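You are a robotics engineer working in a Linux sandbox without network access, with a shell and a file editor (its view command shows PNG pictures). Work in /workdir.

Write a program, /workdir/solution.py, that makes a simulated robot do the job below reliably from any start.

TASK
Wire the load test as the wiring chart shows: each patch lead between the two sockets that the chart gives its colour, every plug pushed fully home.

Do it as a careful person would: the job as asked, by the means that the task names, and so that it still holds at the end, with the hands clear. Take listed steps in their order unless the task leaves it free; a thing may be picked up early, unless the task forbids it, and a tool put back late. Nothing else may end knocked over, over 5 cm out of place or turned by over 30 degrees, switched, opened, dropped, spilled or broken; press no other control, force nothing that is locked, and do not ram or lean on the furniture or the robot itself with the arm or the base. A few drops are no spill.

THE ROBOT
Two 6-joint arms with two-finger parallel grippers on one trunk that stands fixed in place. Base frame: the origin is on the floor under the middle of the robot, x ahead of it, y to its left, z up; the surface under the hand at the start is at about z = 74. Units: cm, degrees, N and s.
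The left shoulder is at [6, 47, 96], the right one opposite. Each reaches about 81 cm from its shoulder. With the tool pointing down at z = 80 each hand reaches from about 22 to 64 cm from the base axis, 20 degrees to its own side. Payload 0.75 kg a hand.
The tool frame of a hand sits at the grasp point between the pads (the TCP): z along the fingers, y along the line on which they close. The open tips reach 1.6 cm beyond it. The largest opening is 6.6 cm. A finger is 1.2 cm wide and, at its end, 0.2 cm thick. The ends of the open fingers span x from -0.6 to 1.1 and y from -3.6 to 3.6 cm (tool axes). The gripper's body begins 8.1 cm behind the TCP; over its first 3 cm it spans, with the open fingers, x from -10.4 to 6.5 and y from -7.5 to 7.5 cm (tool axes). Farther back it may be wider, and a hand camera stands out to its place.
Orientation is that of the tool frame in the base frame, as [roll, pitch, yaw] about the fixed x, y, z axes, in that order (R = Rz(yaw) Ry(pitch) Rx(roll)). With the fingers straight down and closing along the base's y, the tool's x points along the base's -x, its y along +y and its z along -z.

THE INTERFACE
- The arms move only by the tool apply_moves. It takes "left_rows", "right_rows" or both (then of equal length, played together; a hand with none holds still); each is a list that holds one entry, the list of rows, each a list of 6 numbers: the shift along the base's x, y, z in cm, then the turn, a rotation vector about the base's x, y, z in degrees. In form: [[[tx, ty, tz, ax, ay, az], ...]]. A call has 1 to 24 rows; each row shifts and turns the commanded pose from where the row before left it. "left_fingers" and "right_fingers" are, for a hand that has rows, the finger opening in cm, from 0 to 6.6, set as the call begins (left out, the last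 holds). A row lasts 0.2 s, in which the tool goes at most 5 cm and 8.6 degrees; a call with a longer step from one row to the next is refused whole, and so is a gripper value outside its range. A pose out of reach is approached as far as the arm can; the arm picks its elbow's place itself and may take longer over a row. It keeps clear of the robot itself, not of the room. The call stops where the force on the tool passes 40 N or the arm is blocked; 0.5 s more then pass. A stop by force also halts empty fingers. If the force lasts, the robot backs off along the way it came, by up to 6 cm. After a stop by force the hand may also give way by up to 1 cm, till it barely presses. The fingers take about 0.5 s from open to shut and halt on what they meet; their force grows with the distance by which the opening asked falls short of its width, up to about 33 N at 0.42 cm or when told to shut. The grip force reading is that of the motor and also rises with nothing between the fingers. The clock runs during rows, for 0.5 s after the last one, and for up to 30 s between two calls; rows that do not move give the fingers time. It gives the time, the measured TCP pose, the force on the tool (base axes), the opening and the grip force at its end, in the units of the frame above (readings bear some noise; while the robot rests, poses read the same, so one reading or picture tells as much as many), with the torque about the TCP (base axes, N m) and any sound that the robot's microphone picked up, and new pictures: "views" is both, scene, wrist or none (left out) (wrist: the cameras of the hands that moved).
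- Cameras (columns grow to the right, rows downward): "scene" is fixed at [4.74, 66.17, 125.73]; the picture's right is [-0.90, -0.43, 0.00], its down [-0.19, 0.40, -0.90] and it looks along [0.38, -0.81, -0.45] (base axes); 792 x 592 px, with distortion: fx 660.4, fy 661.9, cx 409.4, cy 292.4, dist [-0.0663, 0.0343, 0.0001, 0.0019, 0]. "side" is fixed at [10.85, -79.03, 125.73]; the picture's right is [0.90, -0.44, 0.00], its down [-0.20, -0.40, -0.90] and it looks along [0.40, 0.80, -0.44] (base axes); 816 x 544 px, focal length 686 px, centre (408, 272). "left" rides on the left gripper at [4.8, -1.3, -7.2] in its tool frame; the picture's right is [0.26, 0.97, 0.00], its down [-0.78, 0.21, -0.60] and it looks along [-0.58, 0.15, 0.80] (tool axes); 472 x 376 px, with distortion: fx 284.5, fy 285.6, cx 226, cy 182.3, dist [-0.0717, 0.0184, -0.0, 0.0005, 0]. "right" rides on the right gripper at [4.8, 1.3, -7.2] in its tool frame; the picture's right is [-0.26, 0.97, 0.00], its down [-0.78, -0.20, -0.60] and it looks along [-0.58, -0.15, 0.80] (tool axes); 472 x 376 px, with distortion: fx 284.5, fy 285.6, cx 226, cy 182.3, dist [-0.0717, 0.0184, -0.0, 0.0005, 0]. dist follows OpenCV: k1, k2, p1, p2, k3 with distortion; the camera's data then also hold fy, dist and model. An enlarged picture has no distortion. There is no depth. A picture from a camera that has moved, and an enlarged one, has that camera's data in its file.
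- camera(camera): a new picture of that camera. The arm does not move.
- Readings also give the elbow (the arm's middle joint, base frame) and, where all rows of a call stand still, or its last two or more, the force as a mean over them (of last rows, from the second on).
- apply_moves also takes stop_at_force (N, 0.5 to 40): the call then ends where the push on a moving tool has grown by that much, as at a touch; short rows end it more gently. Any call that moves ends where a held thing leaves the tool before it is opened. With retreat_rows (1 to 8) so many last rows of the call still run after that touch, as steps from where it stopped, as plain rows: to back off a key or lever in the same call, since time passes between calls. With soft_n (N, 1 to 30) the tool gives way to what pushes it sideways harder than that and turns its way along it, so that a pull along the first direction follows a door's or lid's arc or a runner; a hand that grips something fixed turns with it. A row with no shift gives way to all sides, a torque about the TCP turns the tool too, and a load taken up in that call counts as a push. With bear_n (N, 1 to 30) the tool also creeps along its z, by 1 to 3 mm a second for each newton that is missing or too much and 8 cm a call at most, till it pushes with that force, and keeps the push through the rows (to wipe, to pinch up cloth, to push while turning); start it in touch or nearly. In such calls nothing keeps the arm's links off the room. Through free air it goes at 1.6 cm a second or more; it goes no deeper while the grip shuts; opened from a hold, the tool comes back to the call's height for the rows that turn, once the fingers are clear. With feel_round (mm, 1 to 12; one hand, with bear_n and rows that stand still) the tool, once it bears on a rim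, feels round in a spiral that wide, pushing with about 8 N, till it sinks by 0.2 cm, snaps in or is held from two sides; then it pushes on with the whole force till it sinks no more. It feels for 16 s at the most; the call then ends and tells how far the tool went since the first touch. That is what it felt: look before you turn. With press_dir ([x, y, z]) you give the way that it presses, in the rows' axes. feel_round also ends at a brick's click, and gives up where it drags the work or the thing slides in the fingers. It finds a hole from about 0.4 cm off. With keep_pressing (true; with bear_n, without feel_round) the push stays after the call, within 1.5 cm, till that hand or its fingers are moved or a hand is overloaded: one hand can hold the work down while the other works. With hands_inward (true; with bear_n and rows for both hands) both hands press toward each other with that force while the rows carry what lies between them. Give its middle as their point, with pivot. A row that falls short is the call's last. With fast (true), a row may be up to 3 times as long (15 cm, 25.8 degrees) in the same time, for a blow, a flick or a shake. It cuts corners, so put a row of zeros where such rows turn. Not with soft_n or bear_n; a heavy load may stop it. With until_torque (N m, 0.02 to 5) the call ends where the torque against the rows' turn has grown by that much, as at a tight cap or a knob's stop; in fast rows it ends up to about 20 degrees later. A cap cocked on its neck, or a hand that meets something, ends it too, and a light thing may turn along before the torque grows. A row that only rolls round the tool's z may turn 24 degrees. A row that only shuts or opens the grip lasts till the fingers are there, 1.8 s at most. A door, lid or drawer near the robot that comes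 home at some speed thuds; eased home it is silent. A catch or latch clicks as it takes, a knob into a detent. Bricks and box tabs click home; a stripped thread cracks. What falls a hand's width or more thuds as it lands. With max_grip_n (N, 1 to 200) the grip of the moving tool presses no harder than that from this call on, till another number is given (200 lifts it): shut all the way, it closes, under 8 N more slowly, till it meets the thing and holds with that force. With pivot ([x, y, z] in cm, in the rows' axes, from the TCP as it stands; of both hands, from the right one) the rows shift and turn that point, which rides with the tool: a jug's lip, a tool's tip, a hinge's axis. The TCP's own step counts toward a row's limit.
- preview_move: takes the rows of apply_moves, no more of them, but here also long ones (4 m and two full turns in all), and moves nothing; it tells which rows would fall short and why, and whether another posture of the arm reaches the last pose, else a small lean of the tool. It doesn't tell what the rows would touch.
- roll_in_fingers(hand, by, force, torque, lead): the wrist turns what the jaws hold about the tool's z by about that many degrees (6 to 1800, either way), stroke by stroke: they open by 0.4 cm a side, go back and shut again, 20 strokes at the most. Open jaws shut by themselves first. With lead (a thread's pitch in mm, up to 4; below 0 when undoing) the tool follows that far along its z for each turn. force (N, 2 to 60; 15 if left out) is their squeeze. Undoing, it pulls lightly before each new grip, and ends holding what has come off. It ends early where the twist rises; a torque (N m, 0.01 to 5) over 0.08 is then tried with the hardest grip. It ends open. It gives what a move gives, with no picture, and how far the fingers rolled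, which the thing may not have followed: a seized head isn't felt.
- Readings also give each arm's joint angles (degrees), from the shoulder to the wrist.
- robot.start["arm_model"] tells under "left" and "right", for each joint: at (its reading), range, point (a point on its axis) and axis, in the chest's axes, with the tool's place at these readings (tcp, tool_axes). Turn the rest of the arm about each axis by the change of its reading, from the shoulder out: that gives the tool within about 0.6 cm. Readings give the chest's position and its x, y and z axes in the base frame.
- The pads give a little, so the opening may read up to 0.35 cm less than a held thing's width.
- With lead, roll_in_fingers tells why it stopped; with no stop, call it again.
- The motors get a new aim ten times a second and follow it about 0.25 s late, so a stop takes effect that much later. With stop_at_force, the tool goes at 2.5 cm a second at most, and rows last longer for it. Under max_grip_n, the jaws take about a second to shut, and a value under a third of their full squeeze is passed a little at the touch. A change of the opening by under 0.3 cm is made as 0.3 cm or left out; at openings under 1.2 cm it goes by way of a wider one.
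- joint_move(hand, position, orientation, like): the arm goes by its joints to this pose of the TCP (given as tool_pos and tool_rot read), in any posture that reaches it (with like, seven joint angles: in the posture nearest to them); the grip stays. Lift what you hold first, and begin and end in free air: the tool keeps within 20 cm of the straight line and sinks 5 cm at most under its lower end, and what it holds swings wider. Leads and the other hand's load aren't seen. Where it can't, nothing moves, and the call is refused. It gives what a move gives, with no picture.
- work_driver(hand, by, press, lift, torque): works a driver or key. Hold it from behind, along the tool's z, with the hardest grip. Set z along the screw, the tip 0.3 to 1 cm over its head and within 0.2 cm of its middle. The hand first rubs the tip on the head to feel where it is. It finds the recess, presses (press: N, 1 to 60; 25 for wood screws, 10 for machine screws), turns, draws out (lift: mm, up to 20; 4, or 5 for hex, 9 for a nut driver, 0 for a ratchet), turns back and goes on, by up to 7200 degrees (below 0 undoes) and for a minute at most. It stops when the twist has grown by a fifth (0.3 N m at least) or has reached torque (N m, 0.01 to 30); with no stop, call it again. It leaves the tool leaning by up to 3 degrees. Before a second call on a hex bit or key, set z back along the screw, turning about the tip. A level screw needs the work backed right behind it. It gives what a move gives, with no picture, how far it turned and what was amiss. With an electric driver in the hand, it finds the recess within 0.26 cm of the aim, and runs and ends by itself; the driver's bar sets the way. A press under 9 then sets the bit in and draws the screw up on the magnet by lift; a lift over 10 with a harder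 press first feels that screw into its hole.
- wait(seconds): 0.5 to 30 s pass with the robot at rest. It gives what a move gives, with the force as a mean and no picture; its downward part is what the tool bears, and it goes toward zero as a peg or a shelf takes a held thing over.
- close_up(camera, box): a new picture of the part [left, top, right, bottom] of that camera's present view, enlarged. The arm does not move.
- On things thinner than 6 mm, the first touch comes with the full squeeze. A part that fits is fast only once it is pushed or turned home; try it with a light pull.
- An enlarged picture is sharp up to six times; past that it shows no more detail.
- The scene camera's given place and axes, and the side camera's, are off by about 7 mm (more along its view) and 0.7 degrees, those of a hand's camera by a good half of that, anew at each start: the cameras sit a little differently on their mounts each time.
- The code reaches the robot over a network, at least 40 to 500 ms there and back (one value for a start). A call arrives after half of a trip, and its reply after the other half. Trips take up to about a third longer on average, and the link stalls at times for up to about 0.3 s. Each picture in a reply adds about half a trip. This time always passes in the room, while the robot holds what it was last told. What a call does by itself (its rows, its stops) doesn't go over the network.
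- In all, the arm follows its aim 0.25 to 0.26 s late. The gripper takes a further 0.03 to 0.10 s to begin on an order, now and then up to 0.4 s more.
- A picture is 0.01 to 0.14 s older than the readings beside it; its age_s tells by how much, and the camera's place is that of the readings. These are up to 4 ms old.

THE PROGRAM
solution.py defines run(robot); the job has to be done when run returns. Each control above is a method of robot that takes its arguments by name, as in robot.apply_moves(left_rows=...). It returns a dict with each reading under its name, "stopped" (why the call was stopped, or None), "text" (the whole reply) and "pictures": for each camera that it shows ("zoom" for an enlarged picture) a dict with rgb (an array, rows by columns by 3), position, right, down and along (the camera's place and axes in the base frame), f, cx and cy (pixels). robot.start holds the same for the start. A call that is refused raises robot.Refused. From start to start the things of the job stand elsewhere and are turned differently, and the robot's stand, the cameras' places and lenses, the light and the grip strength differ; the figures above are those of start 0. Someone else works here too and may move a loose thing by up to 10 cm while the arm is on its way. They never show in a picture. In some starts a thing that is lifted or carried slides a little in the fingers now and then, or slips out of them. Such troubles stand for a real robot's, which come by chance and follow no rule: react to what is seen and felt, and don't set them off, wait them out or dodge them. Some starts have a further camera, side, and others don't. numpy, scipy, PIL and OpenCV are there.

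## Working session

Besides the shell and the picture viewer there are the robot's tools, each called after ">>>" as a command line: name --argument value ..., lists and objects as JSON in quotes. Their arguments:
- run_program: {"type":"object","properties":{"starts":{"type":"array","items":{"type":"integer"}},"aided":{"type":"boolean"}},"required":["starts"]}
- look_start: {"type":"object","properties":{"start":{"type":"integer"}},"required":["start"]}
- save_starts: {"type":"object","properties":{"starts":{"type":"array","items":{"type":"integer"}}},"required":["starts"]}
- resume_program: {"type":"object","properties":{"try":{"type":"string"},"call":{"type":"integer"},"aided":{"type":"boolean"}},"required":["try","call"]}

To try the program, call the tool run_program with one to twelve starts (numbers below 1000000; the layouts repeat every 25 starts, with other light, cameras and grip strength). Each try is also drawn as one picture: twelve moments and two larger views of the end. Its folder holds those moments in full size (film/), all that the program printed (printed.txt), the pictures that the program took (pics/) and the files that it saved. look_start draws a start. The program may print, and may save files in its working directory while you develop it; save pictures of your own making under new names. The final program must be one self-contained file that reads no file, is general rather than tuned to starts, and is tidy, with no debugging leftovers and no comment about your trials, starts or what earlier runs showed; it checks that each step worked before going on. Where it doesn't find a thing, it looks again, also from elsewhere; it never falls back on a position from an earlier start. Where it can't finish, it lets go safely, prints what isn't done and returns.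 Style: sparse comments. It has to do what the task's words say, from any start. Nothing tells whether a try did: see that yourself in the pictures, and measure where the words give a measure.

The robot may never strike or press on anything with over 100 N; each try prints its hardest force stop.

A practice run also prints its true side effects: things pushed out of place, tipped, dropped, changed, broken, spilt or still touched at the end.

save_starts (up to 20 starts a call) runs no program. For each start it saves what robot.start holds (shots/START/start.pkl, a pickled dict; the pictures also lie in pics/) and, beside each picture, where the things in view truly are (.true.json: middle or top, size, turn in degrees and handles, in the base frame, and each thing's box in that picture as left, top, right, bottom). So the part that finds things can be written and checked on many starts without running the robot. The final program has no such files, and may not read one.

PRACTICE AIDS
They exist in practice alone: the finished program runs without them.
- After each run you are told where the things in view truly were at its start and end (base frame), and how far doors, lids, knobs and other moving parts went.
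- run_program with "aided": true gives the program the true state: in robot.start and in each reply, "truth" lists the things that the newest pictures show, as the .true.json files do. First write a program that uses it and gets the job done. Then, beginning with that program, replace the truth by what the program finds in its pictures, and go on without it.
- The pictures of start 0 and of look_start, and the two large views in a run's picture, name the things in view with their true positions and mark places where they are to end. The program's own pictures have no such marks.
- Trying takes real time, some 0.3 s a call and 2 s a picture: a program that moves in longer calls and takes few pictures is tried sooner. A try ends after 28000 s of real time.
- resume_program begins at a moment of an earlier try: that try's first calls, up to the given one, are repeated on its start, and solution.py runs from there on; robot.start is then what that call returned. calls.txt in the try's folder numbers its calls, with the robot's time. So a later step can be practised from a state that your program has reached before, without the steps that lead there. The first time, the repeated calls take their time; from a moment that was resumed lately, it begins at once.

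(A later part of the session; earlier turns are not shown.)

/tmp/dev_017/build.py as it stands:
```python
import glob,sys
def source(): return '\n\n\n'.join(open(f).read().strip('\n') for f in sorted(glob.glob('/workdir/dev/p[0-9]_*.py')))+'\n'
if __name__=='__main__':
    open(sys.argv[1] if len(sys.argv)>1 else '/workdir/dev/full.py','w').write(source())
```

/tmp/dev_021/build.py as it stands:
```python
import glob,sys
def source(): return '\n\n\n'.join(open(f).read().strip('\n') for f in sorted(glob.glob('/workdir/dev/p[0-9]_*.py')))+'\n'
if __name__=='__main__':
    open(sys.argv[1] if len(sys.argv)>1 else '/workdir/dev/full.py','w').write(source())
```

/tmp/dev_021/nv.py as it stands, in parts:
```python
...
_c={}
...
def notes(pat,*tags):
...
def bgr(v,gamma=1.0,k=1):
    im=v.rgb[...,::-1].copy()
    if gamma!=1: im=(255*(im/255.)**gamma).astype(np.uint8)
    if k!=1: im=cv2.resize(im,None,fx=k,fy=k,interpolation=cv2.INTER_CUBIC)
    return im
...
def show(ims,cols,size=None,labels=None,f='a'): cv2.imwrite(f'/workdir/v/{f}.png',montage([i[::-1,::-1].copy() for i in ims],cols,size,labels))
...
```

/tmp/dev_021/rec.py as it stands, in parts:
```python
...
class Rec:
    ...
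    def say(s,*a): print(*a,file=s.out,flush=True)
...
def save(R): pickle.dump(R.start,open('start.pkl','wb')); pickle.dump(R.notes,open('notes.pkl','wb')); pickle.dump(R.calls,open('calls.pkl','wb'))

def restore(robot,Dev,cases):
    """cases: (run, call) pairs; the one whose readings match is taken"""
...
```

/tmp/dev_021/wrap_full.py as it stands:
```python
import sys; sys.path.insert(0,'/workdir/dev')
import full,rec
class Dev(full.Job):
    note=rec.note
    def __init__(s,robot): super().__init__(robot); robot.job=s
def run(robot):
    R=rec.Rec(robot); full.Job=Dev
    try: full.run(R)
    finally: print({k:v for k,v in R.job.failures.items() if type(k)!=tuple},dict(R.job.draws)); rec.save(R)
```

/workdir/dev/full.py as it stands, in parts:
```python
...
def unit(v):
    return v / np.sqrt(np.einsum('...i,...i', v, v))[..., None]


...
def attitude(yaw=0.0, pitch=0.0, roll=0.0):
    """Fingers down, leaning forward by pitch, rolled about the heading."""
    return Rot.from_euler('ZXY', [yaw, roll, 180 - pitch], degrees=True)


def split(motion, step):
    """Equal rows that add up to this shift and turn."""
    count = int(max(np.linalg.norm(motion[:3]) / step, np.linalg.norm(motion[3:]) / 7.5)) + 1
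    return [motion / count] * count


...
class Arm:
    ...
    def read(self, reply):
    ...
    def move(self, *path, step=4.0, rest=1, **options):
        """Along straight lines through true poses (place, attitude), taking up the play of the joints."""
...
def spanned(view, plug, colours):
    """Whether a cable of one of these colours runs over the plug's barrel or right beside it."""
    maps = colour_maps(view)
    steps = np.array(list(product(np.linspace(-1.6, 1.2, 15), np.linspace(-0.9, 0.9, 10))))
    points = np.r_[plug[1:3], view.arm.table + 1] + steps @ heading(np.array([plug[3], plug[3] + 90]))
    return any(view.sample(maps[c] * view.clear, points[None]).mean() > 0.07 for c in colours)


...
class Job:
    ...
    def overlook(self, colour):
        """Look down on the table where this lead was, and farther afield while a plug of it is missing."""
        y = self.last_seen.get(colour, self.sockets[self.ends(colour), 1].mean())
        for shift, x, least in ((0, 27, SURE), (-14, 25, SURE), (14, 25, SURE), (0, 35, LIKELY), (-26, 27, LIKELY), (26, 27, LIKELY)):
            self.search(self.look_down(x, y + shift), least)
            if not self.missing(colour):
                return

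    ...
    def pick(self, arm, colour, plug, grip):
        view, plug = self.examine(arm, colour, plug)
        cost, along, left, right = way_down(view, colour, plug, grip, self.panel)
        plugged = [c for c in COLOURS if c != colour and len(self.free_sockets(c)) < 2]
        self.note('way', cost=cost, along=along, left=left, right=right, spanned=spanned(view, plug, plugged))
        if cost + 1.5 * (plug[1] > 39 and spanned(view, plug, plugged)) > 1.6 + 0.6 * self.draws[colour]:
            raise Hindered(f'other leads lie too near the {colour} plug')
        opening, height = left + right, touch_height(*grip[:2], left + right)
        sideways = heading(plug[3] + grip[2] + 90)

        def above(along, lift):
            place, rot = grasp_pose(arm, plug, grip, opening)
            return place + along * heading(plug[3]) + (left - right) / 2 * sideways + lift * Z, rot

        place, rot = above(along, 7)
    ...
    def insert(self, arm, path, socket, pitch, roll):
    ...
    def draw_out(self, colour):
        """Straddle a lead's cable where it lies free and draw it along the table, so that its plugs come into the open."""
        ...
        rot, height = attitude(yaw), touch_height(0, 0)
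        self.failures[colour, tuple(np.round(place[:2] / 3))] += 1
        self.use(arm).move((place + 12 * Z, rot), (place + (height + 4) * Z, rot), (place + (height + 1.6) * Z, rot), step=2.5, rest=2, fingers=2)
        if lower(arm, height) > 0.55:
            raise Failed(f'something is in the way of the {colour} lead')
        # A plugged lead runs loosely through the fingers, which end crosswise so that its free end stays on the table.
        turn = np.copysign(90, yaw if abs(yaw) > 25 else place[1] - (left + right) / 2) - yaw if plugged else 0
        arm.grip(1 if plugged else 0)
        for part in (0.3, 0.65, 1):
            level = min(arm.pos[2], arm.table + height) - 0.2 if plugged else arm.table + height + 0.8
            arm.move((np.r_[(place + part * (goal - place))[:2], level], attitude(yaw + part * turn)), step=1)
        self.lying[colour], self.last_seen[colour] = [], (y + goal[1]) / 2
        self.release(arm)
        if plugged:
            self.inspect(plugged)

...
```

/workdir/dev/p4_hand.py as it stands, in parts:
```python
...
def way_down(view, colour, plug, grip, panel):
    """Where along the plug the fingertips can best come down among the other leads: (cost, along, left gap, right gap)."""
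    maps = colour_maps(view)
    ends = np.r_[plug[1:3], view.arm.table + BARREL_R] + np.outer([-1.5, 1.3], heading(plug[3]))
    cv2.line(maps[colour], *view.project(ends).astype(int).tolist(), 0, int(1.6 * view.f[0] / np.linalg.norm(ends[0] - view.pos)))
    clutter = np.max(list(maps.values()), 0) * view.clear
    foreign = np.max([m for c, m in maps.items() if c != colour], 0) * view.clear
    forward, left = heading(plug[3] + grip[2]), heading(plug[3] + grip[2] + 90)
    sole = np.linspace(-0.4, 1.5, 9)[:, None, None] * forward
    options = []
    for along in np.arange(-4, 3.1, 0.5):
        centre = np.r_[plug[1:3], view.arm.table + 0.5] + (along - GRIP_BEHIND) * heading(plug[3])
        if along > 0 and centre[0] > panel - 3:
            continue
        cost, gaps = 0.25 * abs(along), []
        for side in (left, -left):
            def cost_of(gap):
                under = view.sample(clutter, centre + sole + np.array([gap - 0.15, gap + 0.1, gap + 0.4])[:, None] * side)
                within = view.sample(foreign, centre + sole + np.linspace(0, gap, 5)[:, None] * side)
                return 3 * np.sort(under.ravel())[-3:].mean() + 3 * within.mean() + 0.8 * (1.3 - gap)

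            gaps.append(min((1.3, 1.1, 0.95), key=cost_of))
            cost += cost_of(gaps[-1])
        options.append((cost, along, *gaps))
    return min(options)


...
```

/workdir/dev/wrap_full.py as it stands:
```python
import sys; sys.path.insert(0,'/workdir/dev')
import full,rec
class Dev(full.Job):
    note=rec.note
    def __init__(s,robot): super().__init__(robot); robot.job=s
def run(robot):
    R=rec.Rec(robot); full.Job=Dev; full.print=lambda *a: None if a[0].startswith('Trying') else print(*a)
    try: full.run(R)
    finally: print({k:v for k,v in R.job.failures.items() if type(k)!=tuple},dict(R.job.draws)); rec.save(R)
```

```bash
cd /workdir; python3 - <<'E'
p='dev/p5_job.py'; s=open(p).read()
s=s.replace("""        if cost + 1.5 * (plug[1] > 39 and spanned(view, plug, plugged)) > 1.6 + 0.6 * self.draws[colour]:
""","""        cost += 1.5 * (plug[1] > 39 and spanned(view, plug, plugged))
        cost += 2 * (plug[1] > self.panel - 5.1 and any(abs(self.sockets[k, 1] - plug[2]) < 3 for k in self.seated))
        if cost > 1.6 + 0.6 * self.draws[colour]:
""")
s=s.replace("""        for part in (0.3, 0.65, 1):
            level = min(arm.pos[2], arm.table + height) - 0.2 if plugged else arm.table + height + 0.8
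            arm.move((np.r_[(place + part * (goal - place))[:2], level], attitude(yaw + part * turn)), step=1)
""","""        options = {'bear_n': 2} if plugged else {}
        for part in (0.25, 0.5, 0.75, 1):
            level = arm.pos[2] if plugged else arm.table + height + 0.8
            arm.move((np.r_[(place + part * (goal - place))[:2], level], attitude(yaw + part * turn)), step=1, **options)
            if np.hypot(*arm.force[:2]) > 14:
                arm.move((arm.pos - 1.5 * unit(goal - place), arm.rot), step=1)
                break
""")
open(p,'w').write(s)
E
python3 dev/build.py
cat > dev/wrap_resume.py <<'E'
import sys,traceback; sys.path.insert(0,'/workdir/dev')
from full import *
import rec
class Dev(Job):
    note=rec.note
CASES={('025_start104',248):'blue',('025_start110',263):'blue',('025_start108',140):'red'}
def run(robot):
    R,j,case=rec.restore(robot,Dev,CASES); c=CASES[case]
    try:
        j.draw_out(c); j.overlook(c)
    except Exception as e: R.say(traceback.format_exc()); print(repr(e))
    finally: print(len(j.seated),{k:v for k,v in j.failures.items() if type(k)==str},R.n); rec.save(R)
E
cp dev/wrap_resume.py solution.py; grep -E "^ *(24[6-9]) " runs/025_start104/log.txt | cut -c1-100;  grep -E "^ *(26[1-4]) " runs/025_start110/log.txt | cut -c1-100; sed -n '248p' runs/025_start104/calls.txt | cut -c1-100
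```

```text
   246 r [45.53, -25.59, 90.22] [179.8, 24.4, 179.1] F [5.3, 3.0, -1.3] w 2.44 q4,5 -21 40  t 654.5 
246 STATE [0, 1, 2, 3, 4, 5, 7, 8, 9] []
   247 r [27.12, -22.48, 102.91] [-179.6, 0.8, -172.5] F [0.5, 0.22, -2.64] w 6.6 q4,5 0 82  t 656.8
247 SEARCH  blu[[0.7, 46.6, -19.2, 16.0]]
247 STATE [0, 1, 2, 3, 4, 5, 7, 8, 9] []
247 WIRE colour=blue plug=[  0.75  46.55 -19.24  16.  ] socket=6 right grip=[25, 0, 0] roll=0
   248 r [41.16, -19.36, 87.04] [-179.8, 14.8, -171.9] F [-3.94, -3.81, 0.14] w 6.6 q4,5 -11 45  t 6
248 EXAMINE  colour=blue plug=[  0.75  46.55 -19.24  16.  ] found=[array([  0.93,  46.73, -19.31,  1
248 WAY cost=0.94 along=-3.50 left=1.30 right=1.30 spanned=True
248 TROUBLE text=other leads lie too near the blue plug
   249 r [25.87, -19.03, 102.46] [-179.6, 0.8, -173.3] F [0.37, 0.12, -2.98] w 6.6 q4,5 0 82  t 662.
249 DRAW  merit=2.48 right [ 33.4  -25.77  74.22] 60 [ 30.55 -15.15  74.22]
   261 r [47.0, -16.69, 76.65] [-173.1, 28.0, -152.6] F [0.2, 1.4, 2.9] w 2.42 q4,5 -41 20 row 10 (r
261 TROUBLE text=something is in the way of the blue plug
   262 r [47.0, -16.67, 76.67] [-173.2, 28.0, -152.6] F [0.45, 1.15, 2.66] w 2.42 q4,5 -41 20  t 696
   263 r [42.79, -17.76, 87.74] [-172.3, 28.7, -153.9] F [4.2, 4.2, -3.2] w 2.42 q4,5 -31 32  t 697.
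   264 r [27.18, -19.89, 102.28] [-171.1, 6.3, -168.7] F [0.21, -0.5, -2.63] w 6.6 q4,5 -10 84  t 70
264 DRAW  merit=2.50 right [ 34.4  -24.45  73.97] 60 [ 31.55 -13.83  73.97]
248 659.7 s apply_moves
```

>>> resume_program --try "025_start104" --call 248 --aided true

```text
start 104: the program ran to its end; ended at 697 s after 15 calls; force stops 0; side effects: none; picture: runs/026_start104/film.png
truly, at the start (base frame, cm): yellow patch lead middle [30.3, 24.8, 74.3]; yellow patch plug middle [41.5, 24.0, 74.6], turned -107.0 degrees; yellow patch plug middle [40.1, 19.4, 74.6], turned -107.0 degrees; red patch lead middle [35.7, 6.1, 74.3]; red patch plug middle [46.6, 8.4, 74.6], turned -91.0 degrees; red patch plug middle [46.5, 3.6, 74.6], turned -91.0 degrees; green patch lead middle [39.6, -10.2, 74.3]; green patch plug middle [49.0, -11.4, 74.6], turned -88.0 degrees; green patch plug middle [49.2, -16.2, 74.6], turned -88.0 degrees; black patch lead middle [28.1, -17.9, 74.3]; black patch plug middle [37.0, -11.1, 74.6], turned -65.0 degrees; black patch plug middle [39.0, -15.4, 74.6], turned -65.0 degrees; blue patch lead middle [31.8, -24.7, 74.3]; blue patch plug middle [42.7, -22.0, 74.6], turned -89.0 degrees; blue patch plug middle [42.8, -26.8, 74.6], turned -89.0 degrees; mains adapter box middle [39.1, -37.5, 76.0], turned -6.0 degrees
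truly, at the end (base frame, cm): yellow patch lead middle [41.2, 8.3, 76.6]; yellow patch plug middle [50.9, 16.8, 78.0], turned -90.0 degrees; yellow patch plug middle [50.9, -1.4, 78.0], turned -90.0 degrees; red patch lead middle [41.6, 12.8, 76.7]; red patch plug middle [50.9, 21.2, 78.0], turned -90.0 degrees; red patch plug middle [50.9, 9.7, 78.0], turned -90.0 degrees; green patch lead middle [41.4, -14.4, 76.2]; green patch plug middle [50.9, -14.6, 78.0], turned -90.0 degrees; green patch plug middle [51.0, -21.0, 78.0], turned -90.0 degrees; black patch lead middle [40.4, -0.1, 76.3]; black patch plug middle [50.9, 5.3, 78.0], turned -90.0 degrees; black patch plug middle [51.0, -5.8, 78.0], turned -90.0 degrees; blue patch lead middle [37.0, -20.6, 75.4]; blue patch plug middle [37.8, -5.9, 74.6], turned -17.0 degrees; blue patch plug middle [50.9, -25.4, 78.0], turned -91.0 degrees; long thumb nut middle [34.0, 50.6, 79.6], turned -90.0 degrees
truly, parts that move: shipping carton left bottom flap turns from 90 (shut) to 0 (open) degrees: 0 at the start, 0 to 0 on the way, 0 at the end
9 {} 15
```

>>> resume_program --try "025_start110" --call 263 --aided true

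```text
start 110: the program ran to its end; ended at 725 s after 13 calls; force stops 0; side effects: none; picture: runs/027_start110/film.png
truly, at the start (base frame, cm): yellow patch lead middle [35.0, 18.0, 74.3]; yellow patch plug middle [44.8, 23.3, 74.6], turned -75.0 degrees; yellow patch plug middle [46.1, 18.6, 74.6], turned -75.0 degrees; red patch lead middle [30.0, 6.3, 74.3]; red patch plug middle [40.2, 10.9, 74.6], turned -78.0 degrees; red patch plug middle [41.2, 6.2, 74.6], turned -78.0 degrees; green patch lead middle [33.8, -5.8, 74.3]; green patch plug middle [42.7, 1.0, 74.6], turned -65.0 degrees; green patch plug middle [44.7, -3.4, 74.6], turned -65.0 degrees; black patch lead middle [32.6, -12.8, 74.4]; black patch plug middle [43.3, -9.7, 74.6], turned -83.0 degrees; black patch plug middle [43.7, -14.2, 74.6], turned -92.0 degrees; blue patch lead middle [34.9, -16.9, 74.3]; blue patch plug middle [44.9, -21.9, 74.6], turned -129.0 degrees; blue patch plug middle [41.9, -25.7, 74.6], turned -128.0 degrees; mains adapter box middle [39.1, -37.5, 76.0], turned -6.0 degrees
truly, at the end (base frame, cm): yellow patch lead middle [41.7, 7.7, 75.8]; yellow patch plug middle [50.9, 16.8, 78.0], turned -90.0 degrees; yellow patch plug middle [50.9, -1.4, 78.0], turned -91.0 degrees; red patch lead middle [40.5, 15.4, 76.2]; red patch plug middle [50.9, 21.2, 78.0], turned -90.0 degrees; red patch plug middle [50.9, 9.7, 78.0], turned -90.0 degrees; green patch lead middle [40.3, -17.8, 75.8]; green patch plug middle [50.9, -14.6, 78.0], turned -90.0 degrees; green patch plug middle [50.9, -21.0, 78.0], turned -89.0 degrees; black patch lead middle [40.4, -0.1, 76.2]; black patch plug middle [50.9, 5.3, 78.0], turned -90.0 degrees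; black patch plug middle [50.9, -5.8, 78.0], turned -90.0 degrees; blue patch lead middle [37.4, -22.2, 75.5]; blue patch plug middle [41.4, -10.2, 74.7], turned -39.0 degrees; blue patch plug middle [50.9, -25.4, 78.0], turned -91.0 degrees; long thumb nut middle [34.1, 50.6, 79.6], turned -90.0 degrees
truly, parts that move: shipping carton left bottom flap turns from 90 (shut) to 0 (open) degrees: 0 at the start, 0 to 0 on the way, 0 at the end
9 {'red': 1} 13
```

>>> resume_program --try "025_start108" --call 140 --aided true

```text
start 108: the program ran to its end; ended at 462 s after 14 calls; force stops 0; side effects: none; picture: runs/028_start108/film.png
truly, at the start (base frame, cm): yellow patch lead middle [29.7, 19.5, 74.3]; yellow patch plug middle [40.6, 22.2, 74.6], turned -86.0 degrees; yellow patch plug middle [40.5, 18.7, 74.6], turned -85.0 degrees; red patch lead middle [29.4, 15.3, 74.4]; red patch plug middle [40.2, 12.9, 74.6], turned -113.0 degrees; red patch plug middle [38.6, 9.3, 74.6], turned -112.0 degrees; green patch lead middle [36.1, -7.4, 74.3]; green patch plug middle [44.5, 0.0, 74.6], turned -61.0 degrees; green patch plug middle [46.8, -4.2, 74.6], turned -61.0 degrees; black patch lead middle [29.4, -12.7, 74.4]; black patch plug middle [40.3, -10.9, 74.6], turned -92.0 degrees; black patch plug middle [40.4, -15.9, 74.6], turned -95.0 degrees; blue patch lead middle [35.5, -31.9, 74.3]; blue patch plug middle [43.9, -24.6, 74.6], turned -60.0 degrees; blue patch plug middle [46.3, -28.8, 74.6], turned -60.0 degrees; mains adapter box middle [39.1, -37.5, 76.0], turned -6.0 degrees
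truly, at the end (base frame, cm): yellow patch lead middle [41.3, 7.8, 76.1]; yellow patch plug middle [50.9, 16.8, 78.0], turned -89.0 degrees; yellow patch plug middle [50.9, -1.4, 78.0], turned -91.0 degrees; red patch lead middle [38.5, 7.4, 76.0]; red patch plug middle [43.6, 14.1, 74.7], turned 148.0 degrees; red patch plug middle [50.7, 9.7, 78.0], turned 90.0 degrees; green patch lead middle [40.2, -18.0, 76.2]; green patch plug middle [50.9, -14.6, 78.0], turned -90.0 degrees; green patch plug middle [51.0, -21.0, 78.0], turned -90.0 degrees; black patch lead middle [29.4, -13.1, 74.3]; black patch plug middle [40.3, -11.0, 74.6], turned -89.0 degrees; black patch plug middle [40.3, -15.7, 74.6], turned -93.0 degrees; blue patch lead middle [35.5, -31.9, 74.3]; blue patch plug middle [43.9, -24.6, 74.6], turned -60.0 degrees; blue patch plug middle [46.3, -28.8, 74.6], turned -60.0 degrees; mains adapter box middle [39.1, -37.5, 76.0], turned -6.0 degrees
truly, parts that move: shipping carton left bottom flap turns from 90 (shut) to 0 (open) degrees: 0 at the start, 0 to 0 on the way, 0 at the end
4 {'red': 0.3} 14
```

```bash
cd /workdir; for d in runs/026* runs/027* runs/028*; do echo $d; sed -n '3,14p' $d/log.txt | sed -E 's/q4,5 -?[0-9]+ -?[0-9]+//' | cut -c1-170; done
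```

```text
runs/026_start104
   2 r [33.67, -24.91, 77.31] [179.4, -0.8, -130.8] F [0.67, 0.73, 1.96] w 2.0   t 668.0 
   3 r [33.49, -25.04, 75.62] [179.2, -1.5, -130.8] F [-1.7, -1.2, 1.4] w 2.0  row 14 (right hand): the force on the tool changed by as mu t 671.5 
   4 r [33.49, -25.03, 75.63] [179.2, -1.6, -130.9] F [-1.74, -1.57, 0.46] w 0.99   t 673.2 
   5 r [33.73, -21.53, 75.6] [-179.5, 0.8, -119.6] F [-3.1, -2.9, 2.9] w 0.99   t 675.0 
   6 r [32.89, -19.74, 75.6] [-179.8, -0.6, -111.3] F [-1.6, -6.1, 6.7] w 1.01   t 676.6 
   7 r [32.09, -17.29, 75.63] [-179.9, -0.7, -100.7] F [-2.4, -9.8, 8.6] w 1.01   t 678.3 
   8 r [30.89, -13.53, 75.6] [-179.8, -0.2, -89.6] F [-2.3, -8.3, 6.5] w 1.01   t 680.1 
   9 r [30.91, -13.66, 75.63] [-179.9, -0.7, -89.4] F [0.0, -0.52, 0.07] w 2.42   t 682.8 
   10 r [27.47, -13.17, 86.41] [-179.6, 0.3, -88.9] F [3.1, 4.9, -1.3] w 2.42   t 684.8 
   11 r [40.57, -24.65, 87.3] [-178.5, 20.5, -172.1] F [3.7, 2.88, -0.72] w 6.6   t 688.3 
12 INSPECT  socket=9 gap=-0.08 clear=0.89
   13 r [26.98, -16.89, 102.43] [-179.3, 0.4, -173.0] F [-0.07, -0.66, -2.7] w 6.6   t 691.4 
runs/027_start110
   2 r [33.47, -24.9, 76.94] [-176.1, -5.0, -122.2] F [0.76, 0.58, 1.88] w 2.02   t 704.6 
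   3 r [33.44, -24.88, 75.34] [-176.2, -4.9, -121.8] F [2.4, 0.9, 3.6] w 2.0  row 14 (right hand): the force on the tool changed by as mu t 708.0 
   4 r [33.3, -25.02, 75.36] [-176.4, -5.4, -122.0] F [0.81, 0.8, -0.72] w 1.0   t 709.7 
   5 r [33.88, -21.96, 75.29] [-175.0, -3.3, -111.0] F [-4.0, -5.0, 3.7] w 1.0   t 711.3 
   6 r [32.91, -19.72, 75.27] [-175.6, -4.8, -101.5] F [-2.9, -4.5, 3.4] w 1.02   t 712.8 
   7 r [32.06, -16.93, 75.35] [-176.0, -5.7, -91.4] F [-3.0, -3.6, 1.0] w 1.02   t 714.2 
   8 r [32.24, -15.11, 75.21] [-176.2, -6.1, -83.4] F [-3.6, -11.1, 10.2] w 1.0   t 715.7 
   9 r [31.8, -15.07, 75.21] [-177.0, -6.7, -82.9] F [-6.16, -11.31, 12.63] w 2.3   t 717.3 
   10 r [29.24, -14.63, 85.99] [-174.8, -6.0, -84.0] F [3.7, 4.9, -1.3] w 2.4   t 719.1 
   11 r [41.52, -24.68, 87.08] [-169.8, 21.3, -161.9] F [2.4, 2.4, 0.73] w 6.6   t 722.6 
12 INSPECT  socket=9 gap=-0.08 clear=0.90
   13 r [27.92, -17.49, 101.64] [-171.0, 5.7, -169.6] F [0.11, -0.61, -2.41] w 6.6   t 725.2 
runs/028_start108
   2 l [34.7, 8.76, 77.13] [-178.6, 4.8, -102.4] F [0.83, -1.65, 1.94] w 1.95   t 435.9 
   3 l [34.67, 8.84, 75.65] [-178.7, 5.1, -102.4] F [0.0, -1.2, 0.1] w 1.95  row 12 (left hand): the force on the tool changed by as muc t 439.2 
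   4 l [34.58, 9.09, 75.69] [-179.2, 5.7, -102.4] F [-0.49, 1.05, 0.1] w 0.93   t 441.2 
   5 l [34.22, 9.54, 76.03] [-178.1, 1.8, -99.5] F [4.7, -4.0, -2.6] w 0.96   t 442.7 
   6 l [33.3, 11.36, 76.2] [-178.0, 1.6, -96.8] F [8.6, -4.9, -0.9] w 1.02   t 444.4 
   7 l [30.84, 12.68, 75.84] [-179.1, 2.2, -94.6] F [10.5, -5.6, -2.6] w 1.06   t 446.2 
   8 l [30.33, 13.61, 76.08] [-177.8, 1.0, -92.8] F [16.7, -7.0, 0.4] w 1.18   t 447.9 
   9 l [30.61, 13.17, 75.59] [-179.0, 2.5, -92.8] F [2.5, 4.0, 7.4] w 1.09   t 449.5 
   10 l [30.5, 13.11, 75.58] [-179.5, 2.7, -92.4] F [2.06, 4.76, 7.08] w 2.46   t 451.6 
   11 l [29.82, 13.87, 85.91] [-177.2, 2.9, -90.5] F [24.7, -7.4, -12.8] w 2.82   t 454.3 
   12 l [37.82, 8.43, 86.59] [173.2, 19.2, 166.6] F [-4.02, 5.82, 0.36] w 6.59   t 458.4 
13 INSPECT  socket=2 gap=0.13 clear=0.91
```

```bash
cd /workdir; cat > /tmp/look.py <<'E'
import sys; sys.path.insert(0,'/workdir/dev')
import nv
from nv import *
ims=[];labs=[]
for a in sys.argv[1:]:
    d,k=a.split('#'); k=int(k); N=notes(d); i=[j for j,n in enumerate(N) if n['tag']=='wire' and n['n']==k][0]; V=[]
    for m in N[i+1:]:
        if m['tag']=='state': break
        if 'view' in m: V.append(m)
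    V=(V[:3]+V[3:][-1:]+V[-1:]*3)[:4]
    ims+=[bgr(m['view'],.8) for m in V]; labs+=[m['id'][3:]+m['tag'] for m in V]
show(ims,4,(320,255),labs)
E
python3 /tmp/look.py 025_start100#265 025_start111#233 025_start109#246 025_start109#313
```

```text
(no output)
```

View /workdir/v/a.png

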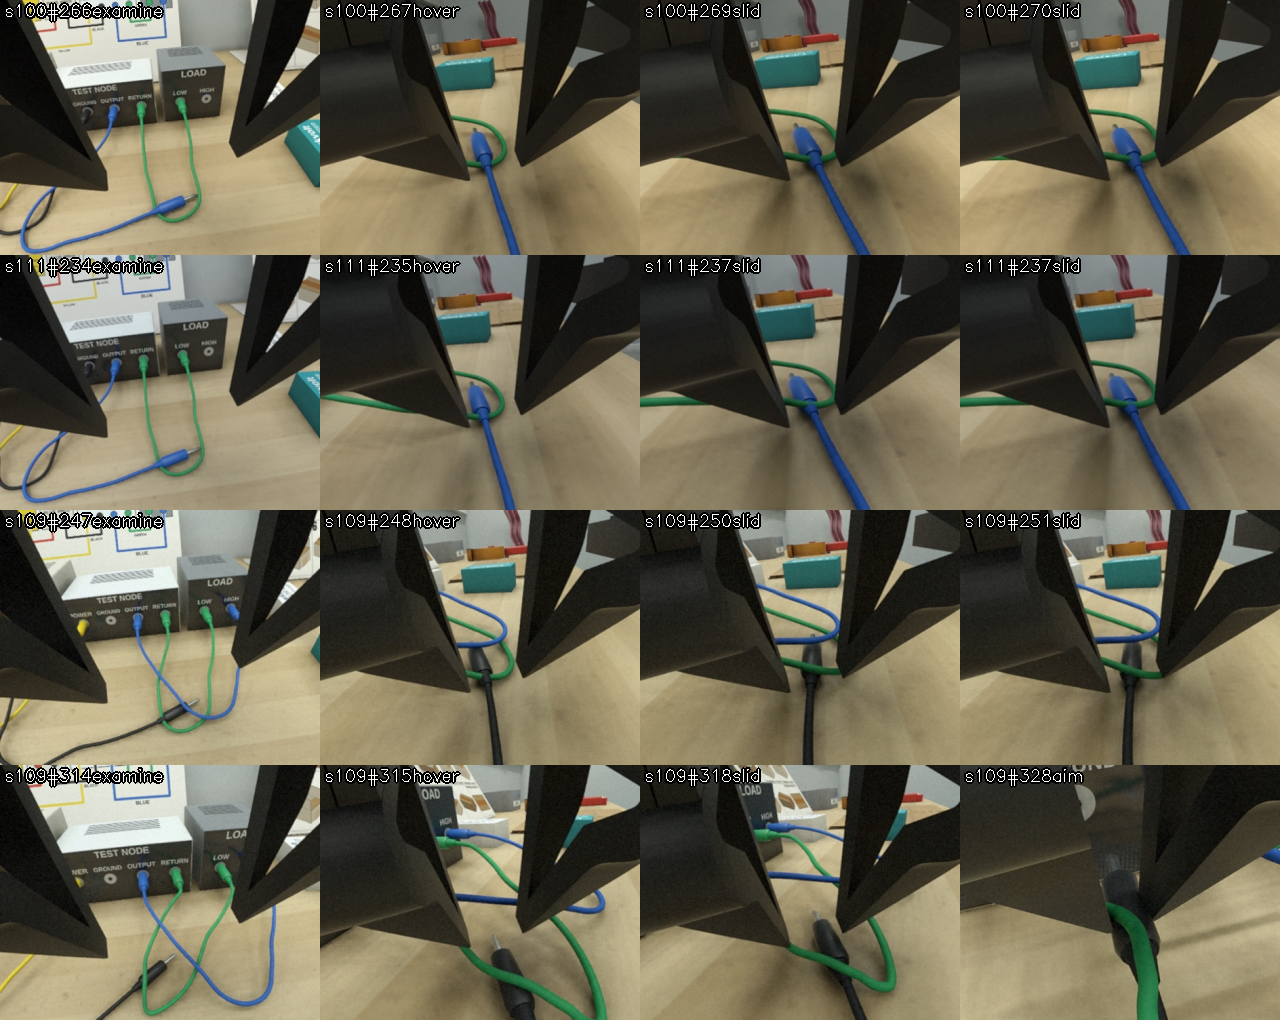

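```bash
cd /workdir; cat > /tmp/along.py <<'E'
import sys; sys.path.insert(0,'/workdir/dev')
import nv
from nv import *
from collections import defaultdict
T=defaultdict(Counter)
for run in sorted(glob.glob('/workdir/runs/02[1245]_*')):
    d=run.split('/')[-1]; N=notes(d)
    for i,n in enumerate(N):
        if n['tag']!='way': continue
        out='ok'
        for m in N[i+1:]:
            if m['tag']=='state': break
            if m['tag']=='trouble': out=m['text'].replace('the ','').split(' plug ')[-1][:12]
        if out.startswith('other'): continue
        a=n['along']; T[('S' if n['spanned'] else '-', 'back' if a<=-2 else 'fwd' if a>=2 else 'mid', 'c>.8' if n['cost']>.8 else 'c<.8')][out]+=1
    nv._c.clear()
for k in sorted(T): print(k,dict(T[k]))
E
python3 /tmp/along.py
```

```text
('-', 'back', 'c<.8') {'another lead': 1, 'ok': 1}
('-', 'back', 'c>.8') {'plug sits ba': 3, 'plug has sli': 1, 'ok': 2, 'lead is caug': 1, 'is not in fi': 1}
('-', 'fwd', 'c<.8') {'plug sits ba': 2}
('-', 'fwd', 'c>.8') {'pin cannot b': 1, 'ok': 1}
('-', 'mid', 'c<.8') {'ok': 285, 'plug sits ba': 10, 'pin cannot b': 2, 'pin does not': 3, 'something is': 9, 'is not in fi': 4}
('-', 'mid', 'c>.8') {'something is': 1, 'plug sits ba': 1, 'ok': 5}
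('S', 'back', 'c<.8') {'ok': 3, 'is not in fi': 1}
('S', 'back', 'c>.8') {'plug sits ba': 2, 'is not in fi': 3}
('S', 'fwd', 'c<.8') {'plug sits ba': 2, 'ok': 1}
('S', 'mid', 'c<.8') {'ok': 15}
('S', 'mid', 'c>.8') {'ok': 3}
```

```bash
cd /workdir; sed -i 's/cost, gaps = 0.25 \* abs(along), \[\]/cost, gaps = 0.25 * abs(along) + 1.5 * (abs(along) >= 2), []/' dev/p4_hand.py; grep -n "cost, gaps" dev/p4_hand.py; python3 dev/build.py; cp dev/wrap_full.py solution.py; rm -rf /tmp/dev_029; cp -r dev /tmp/dev_029
```

```text
41:        cost, gaps = 0.25 * abs(along) + 1.5 * (abs(along) >= 2), []
```

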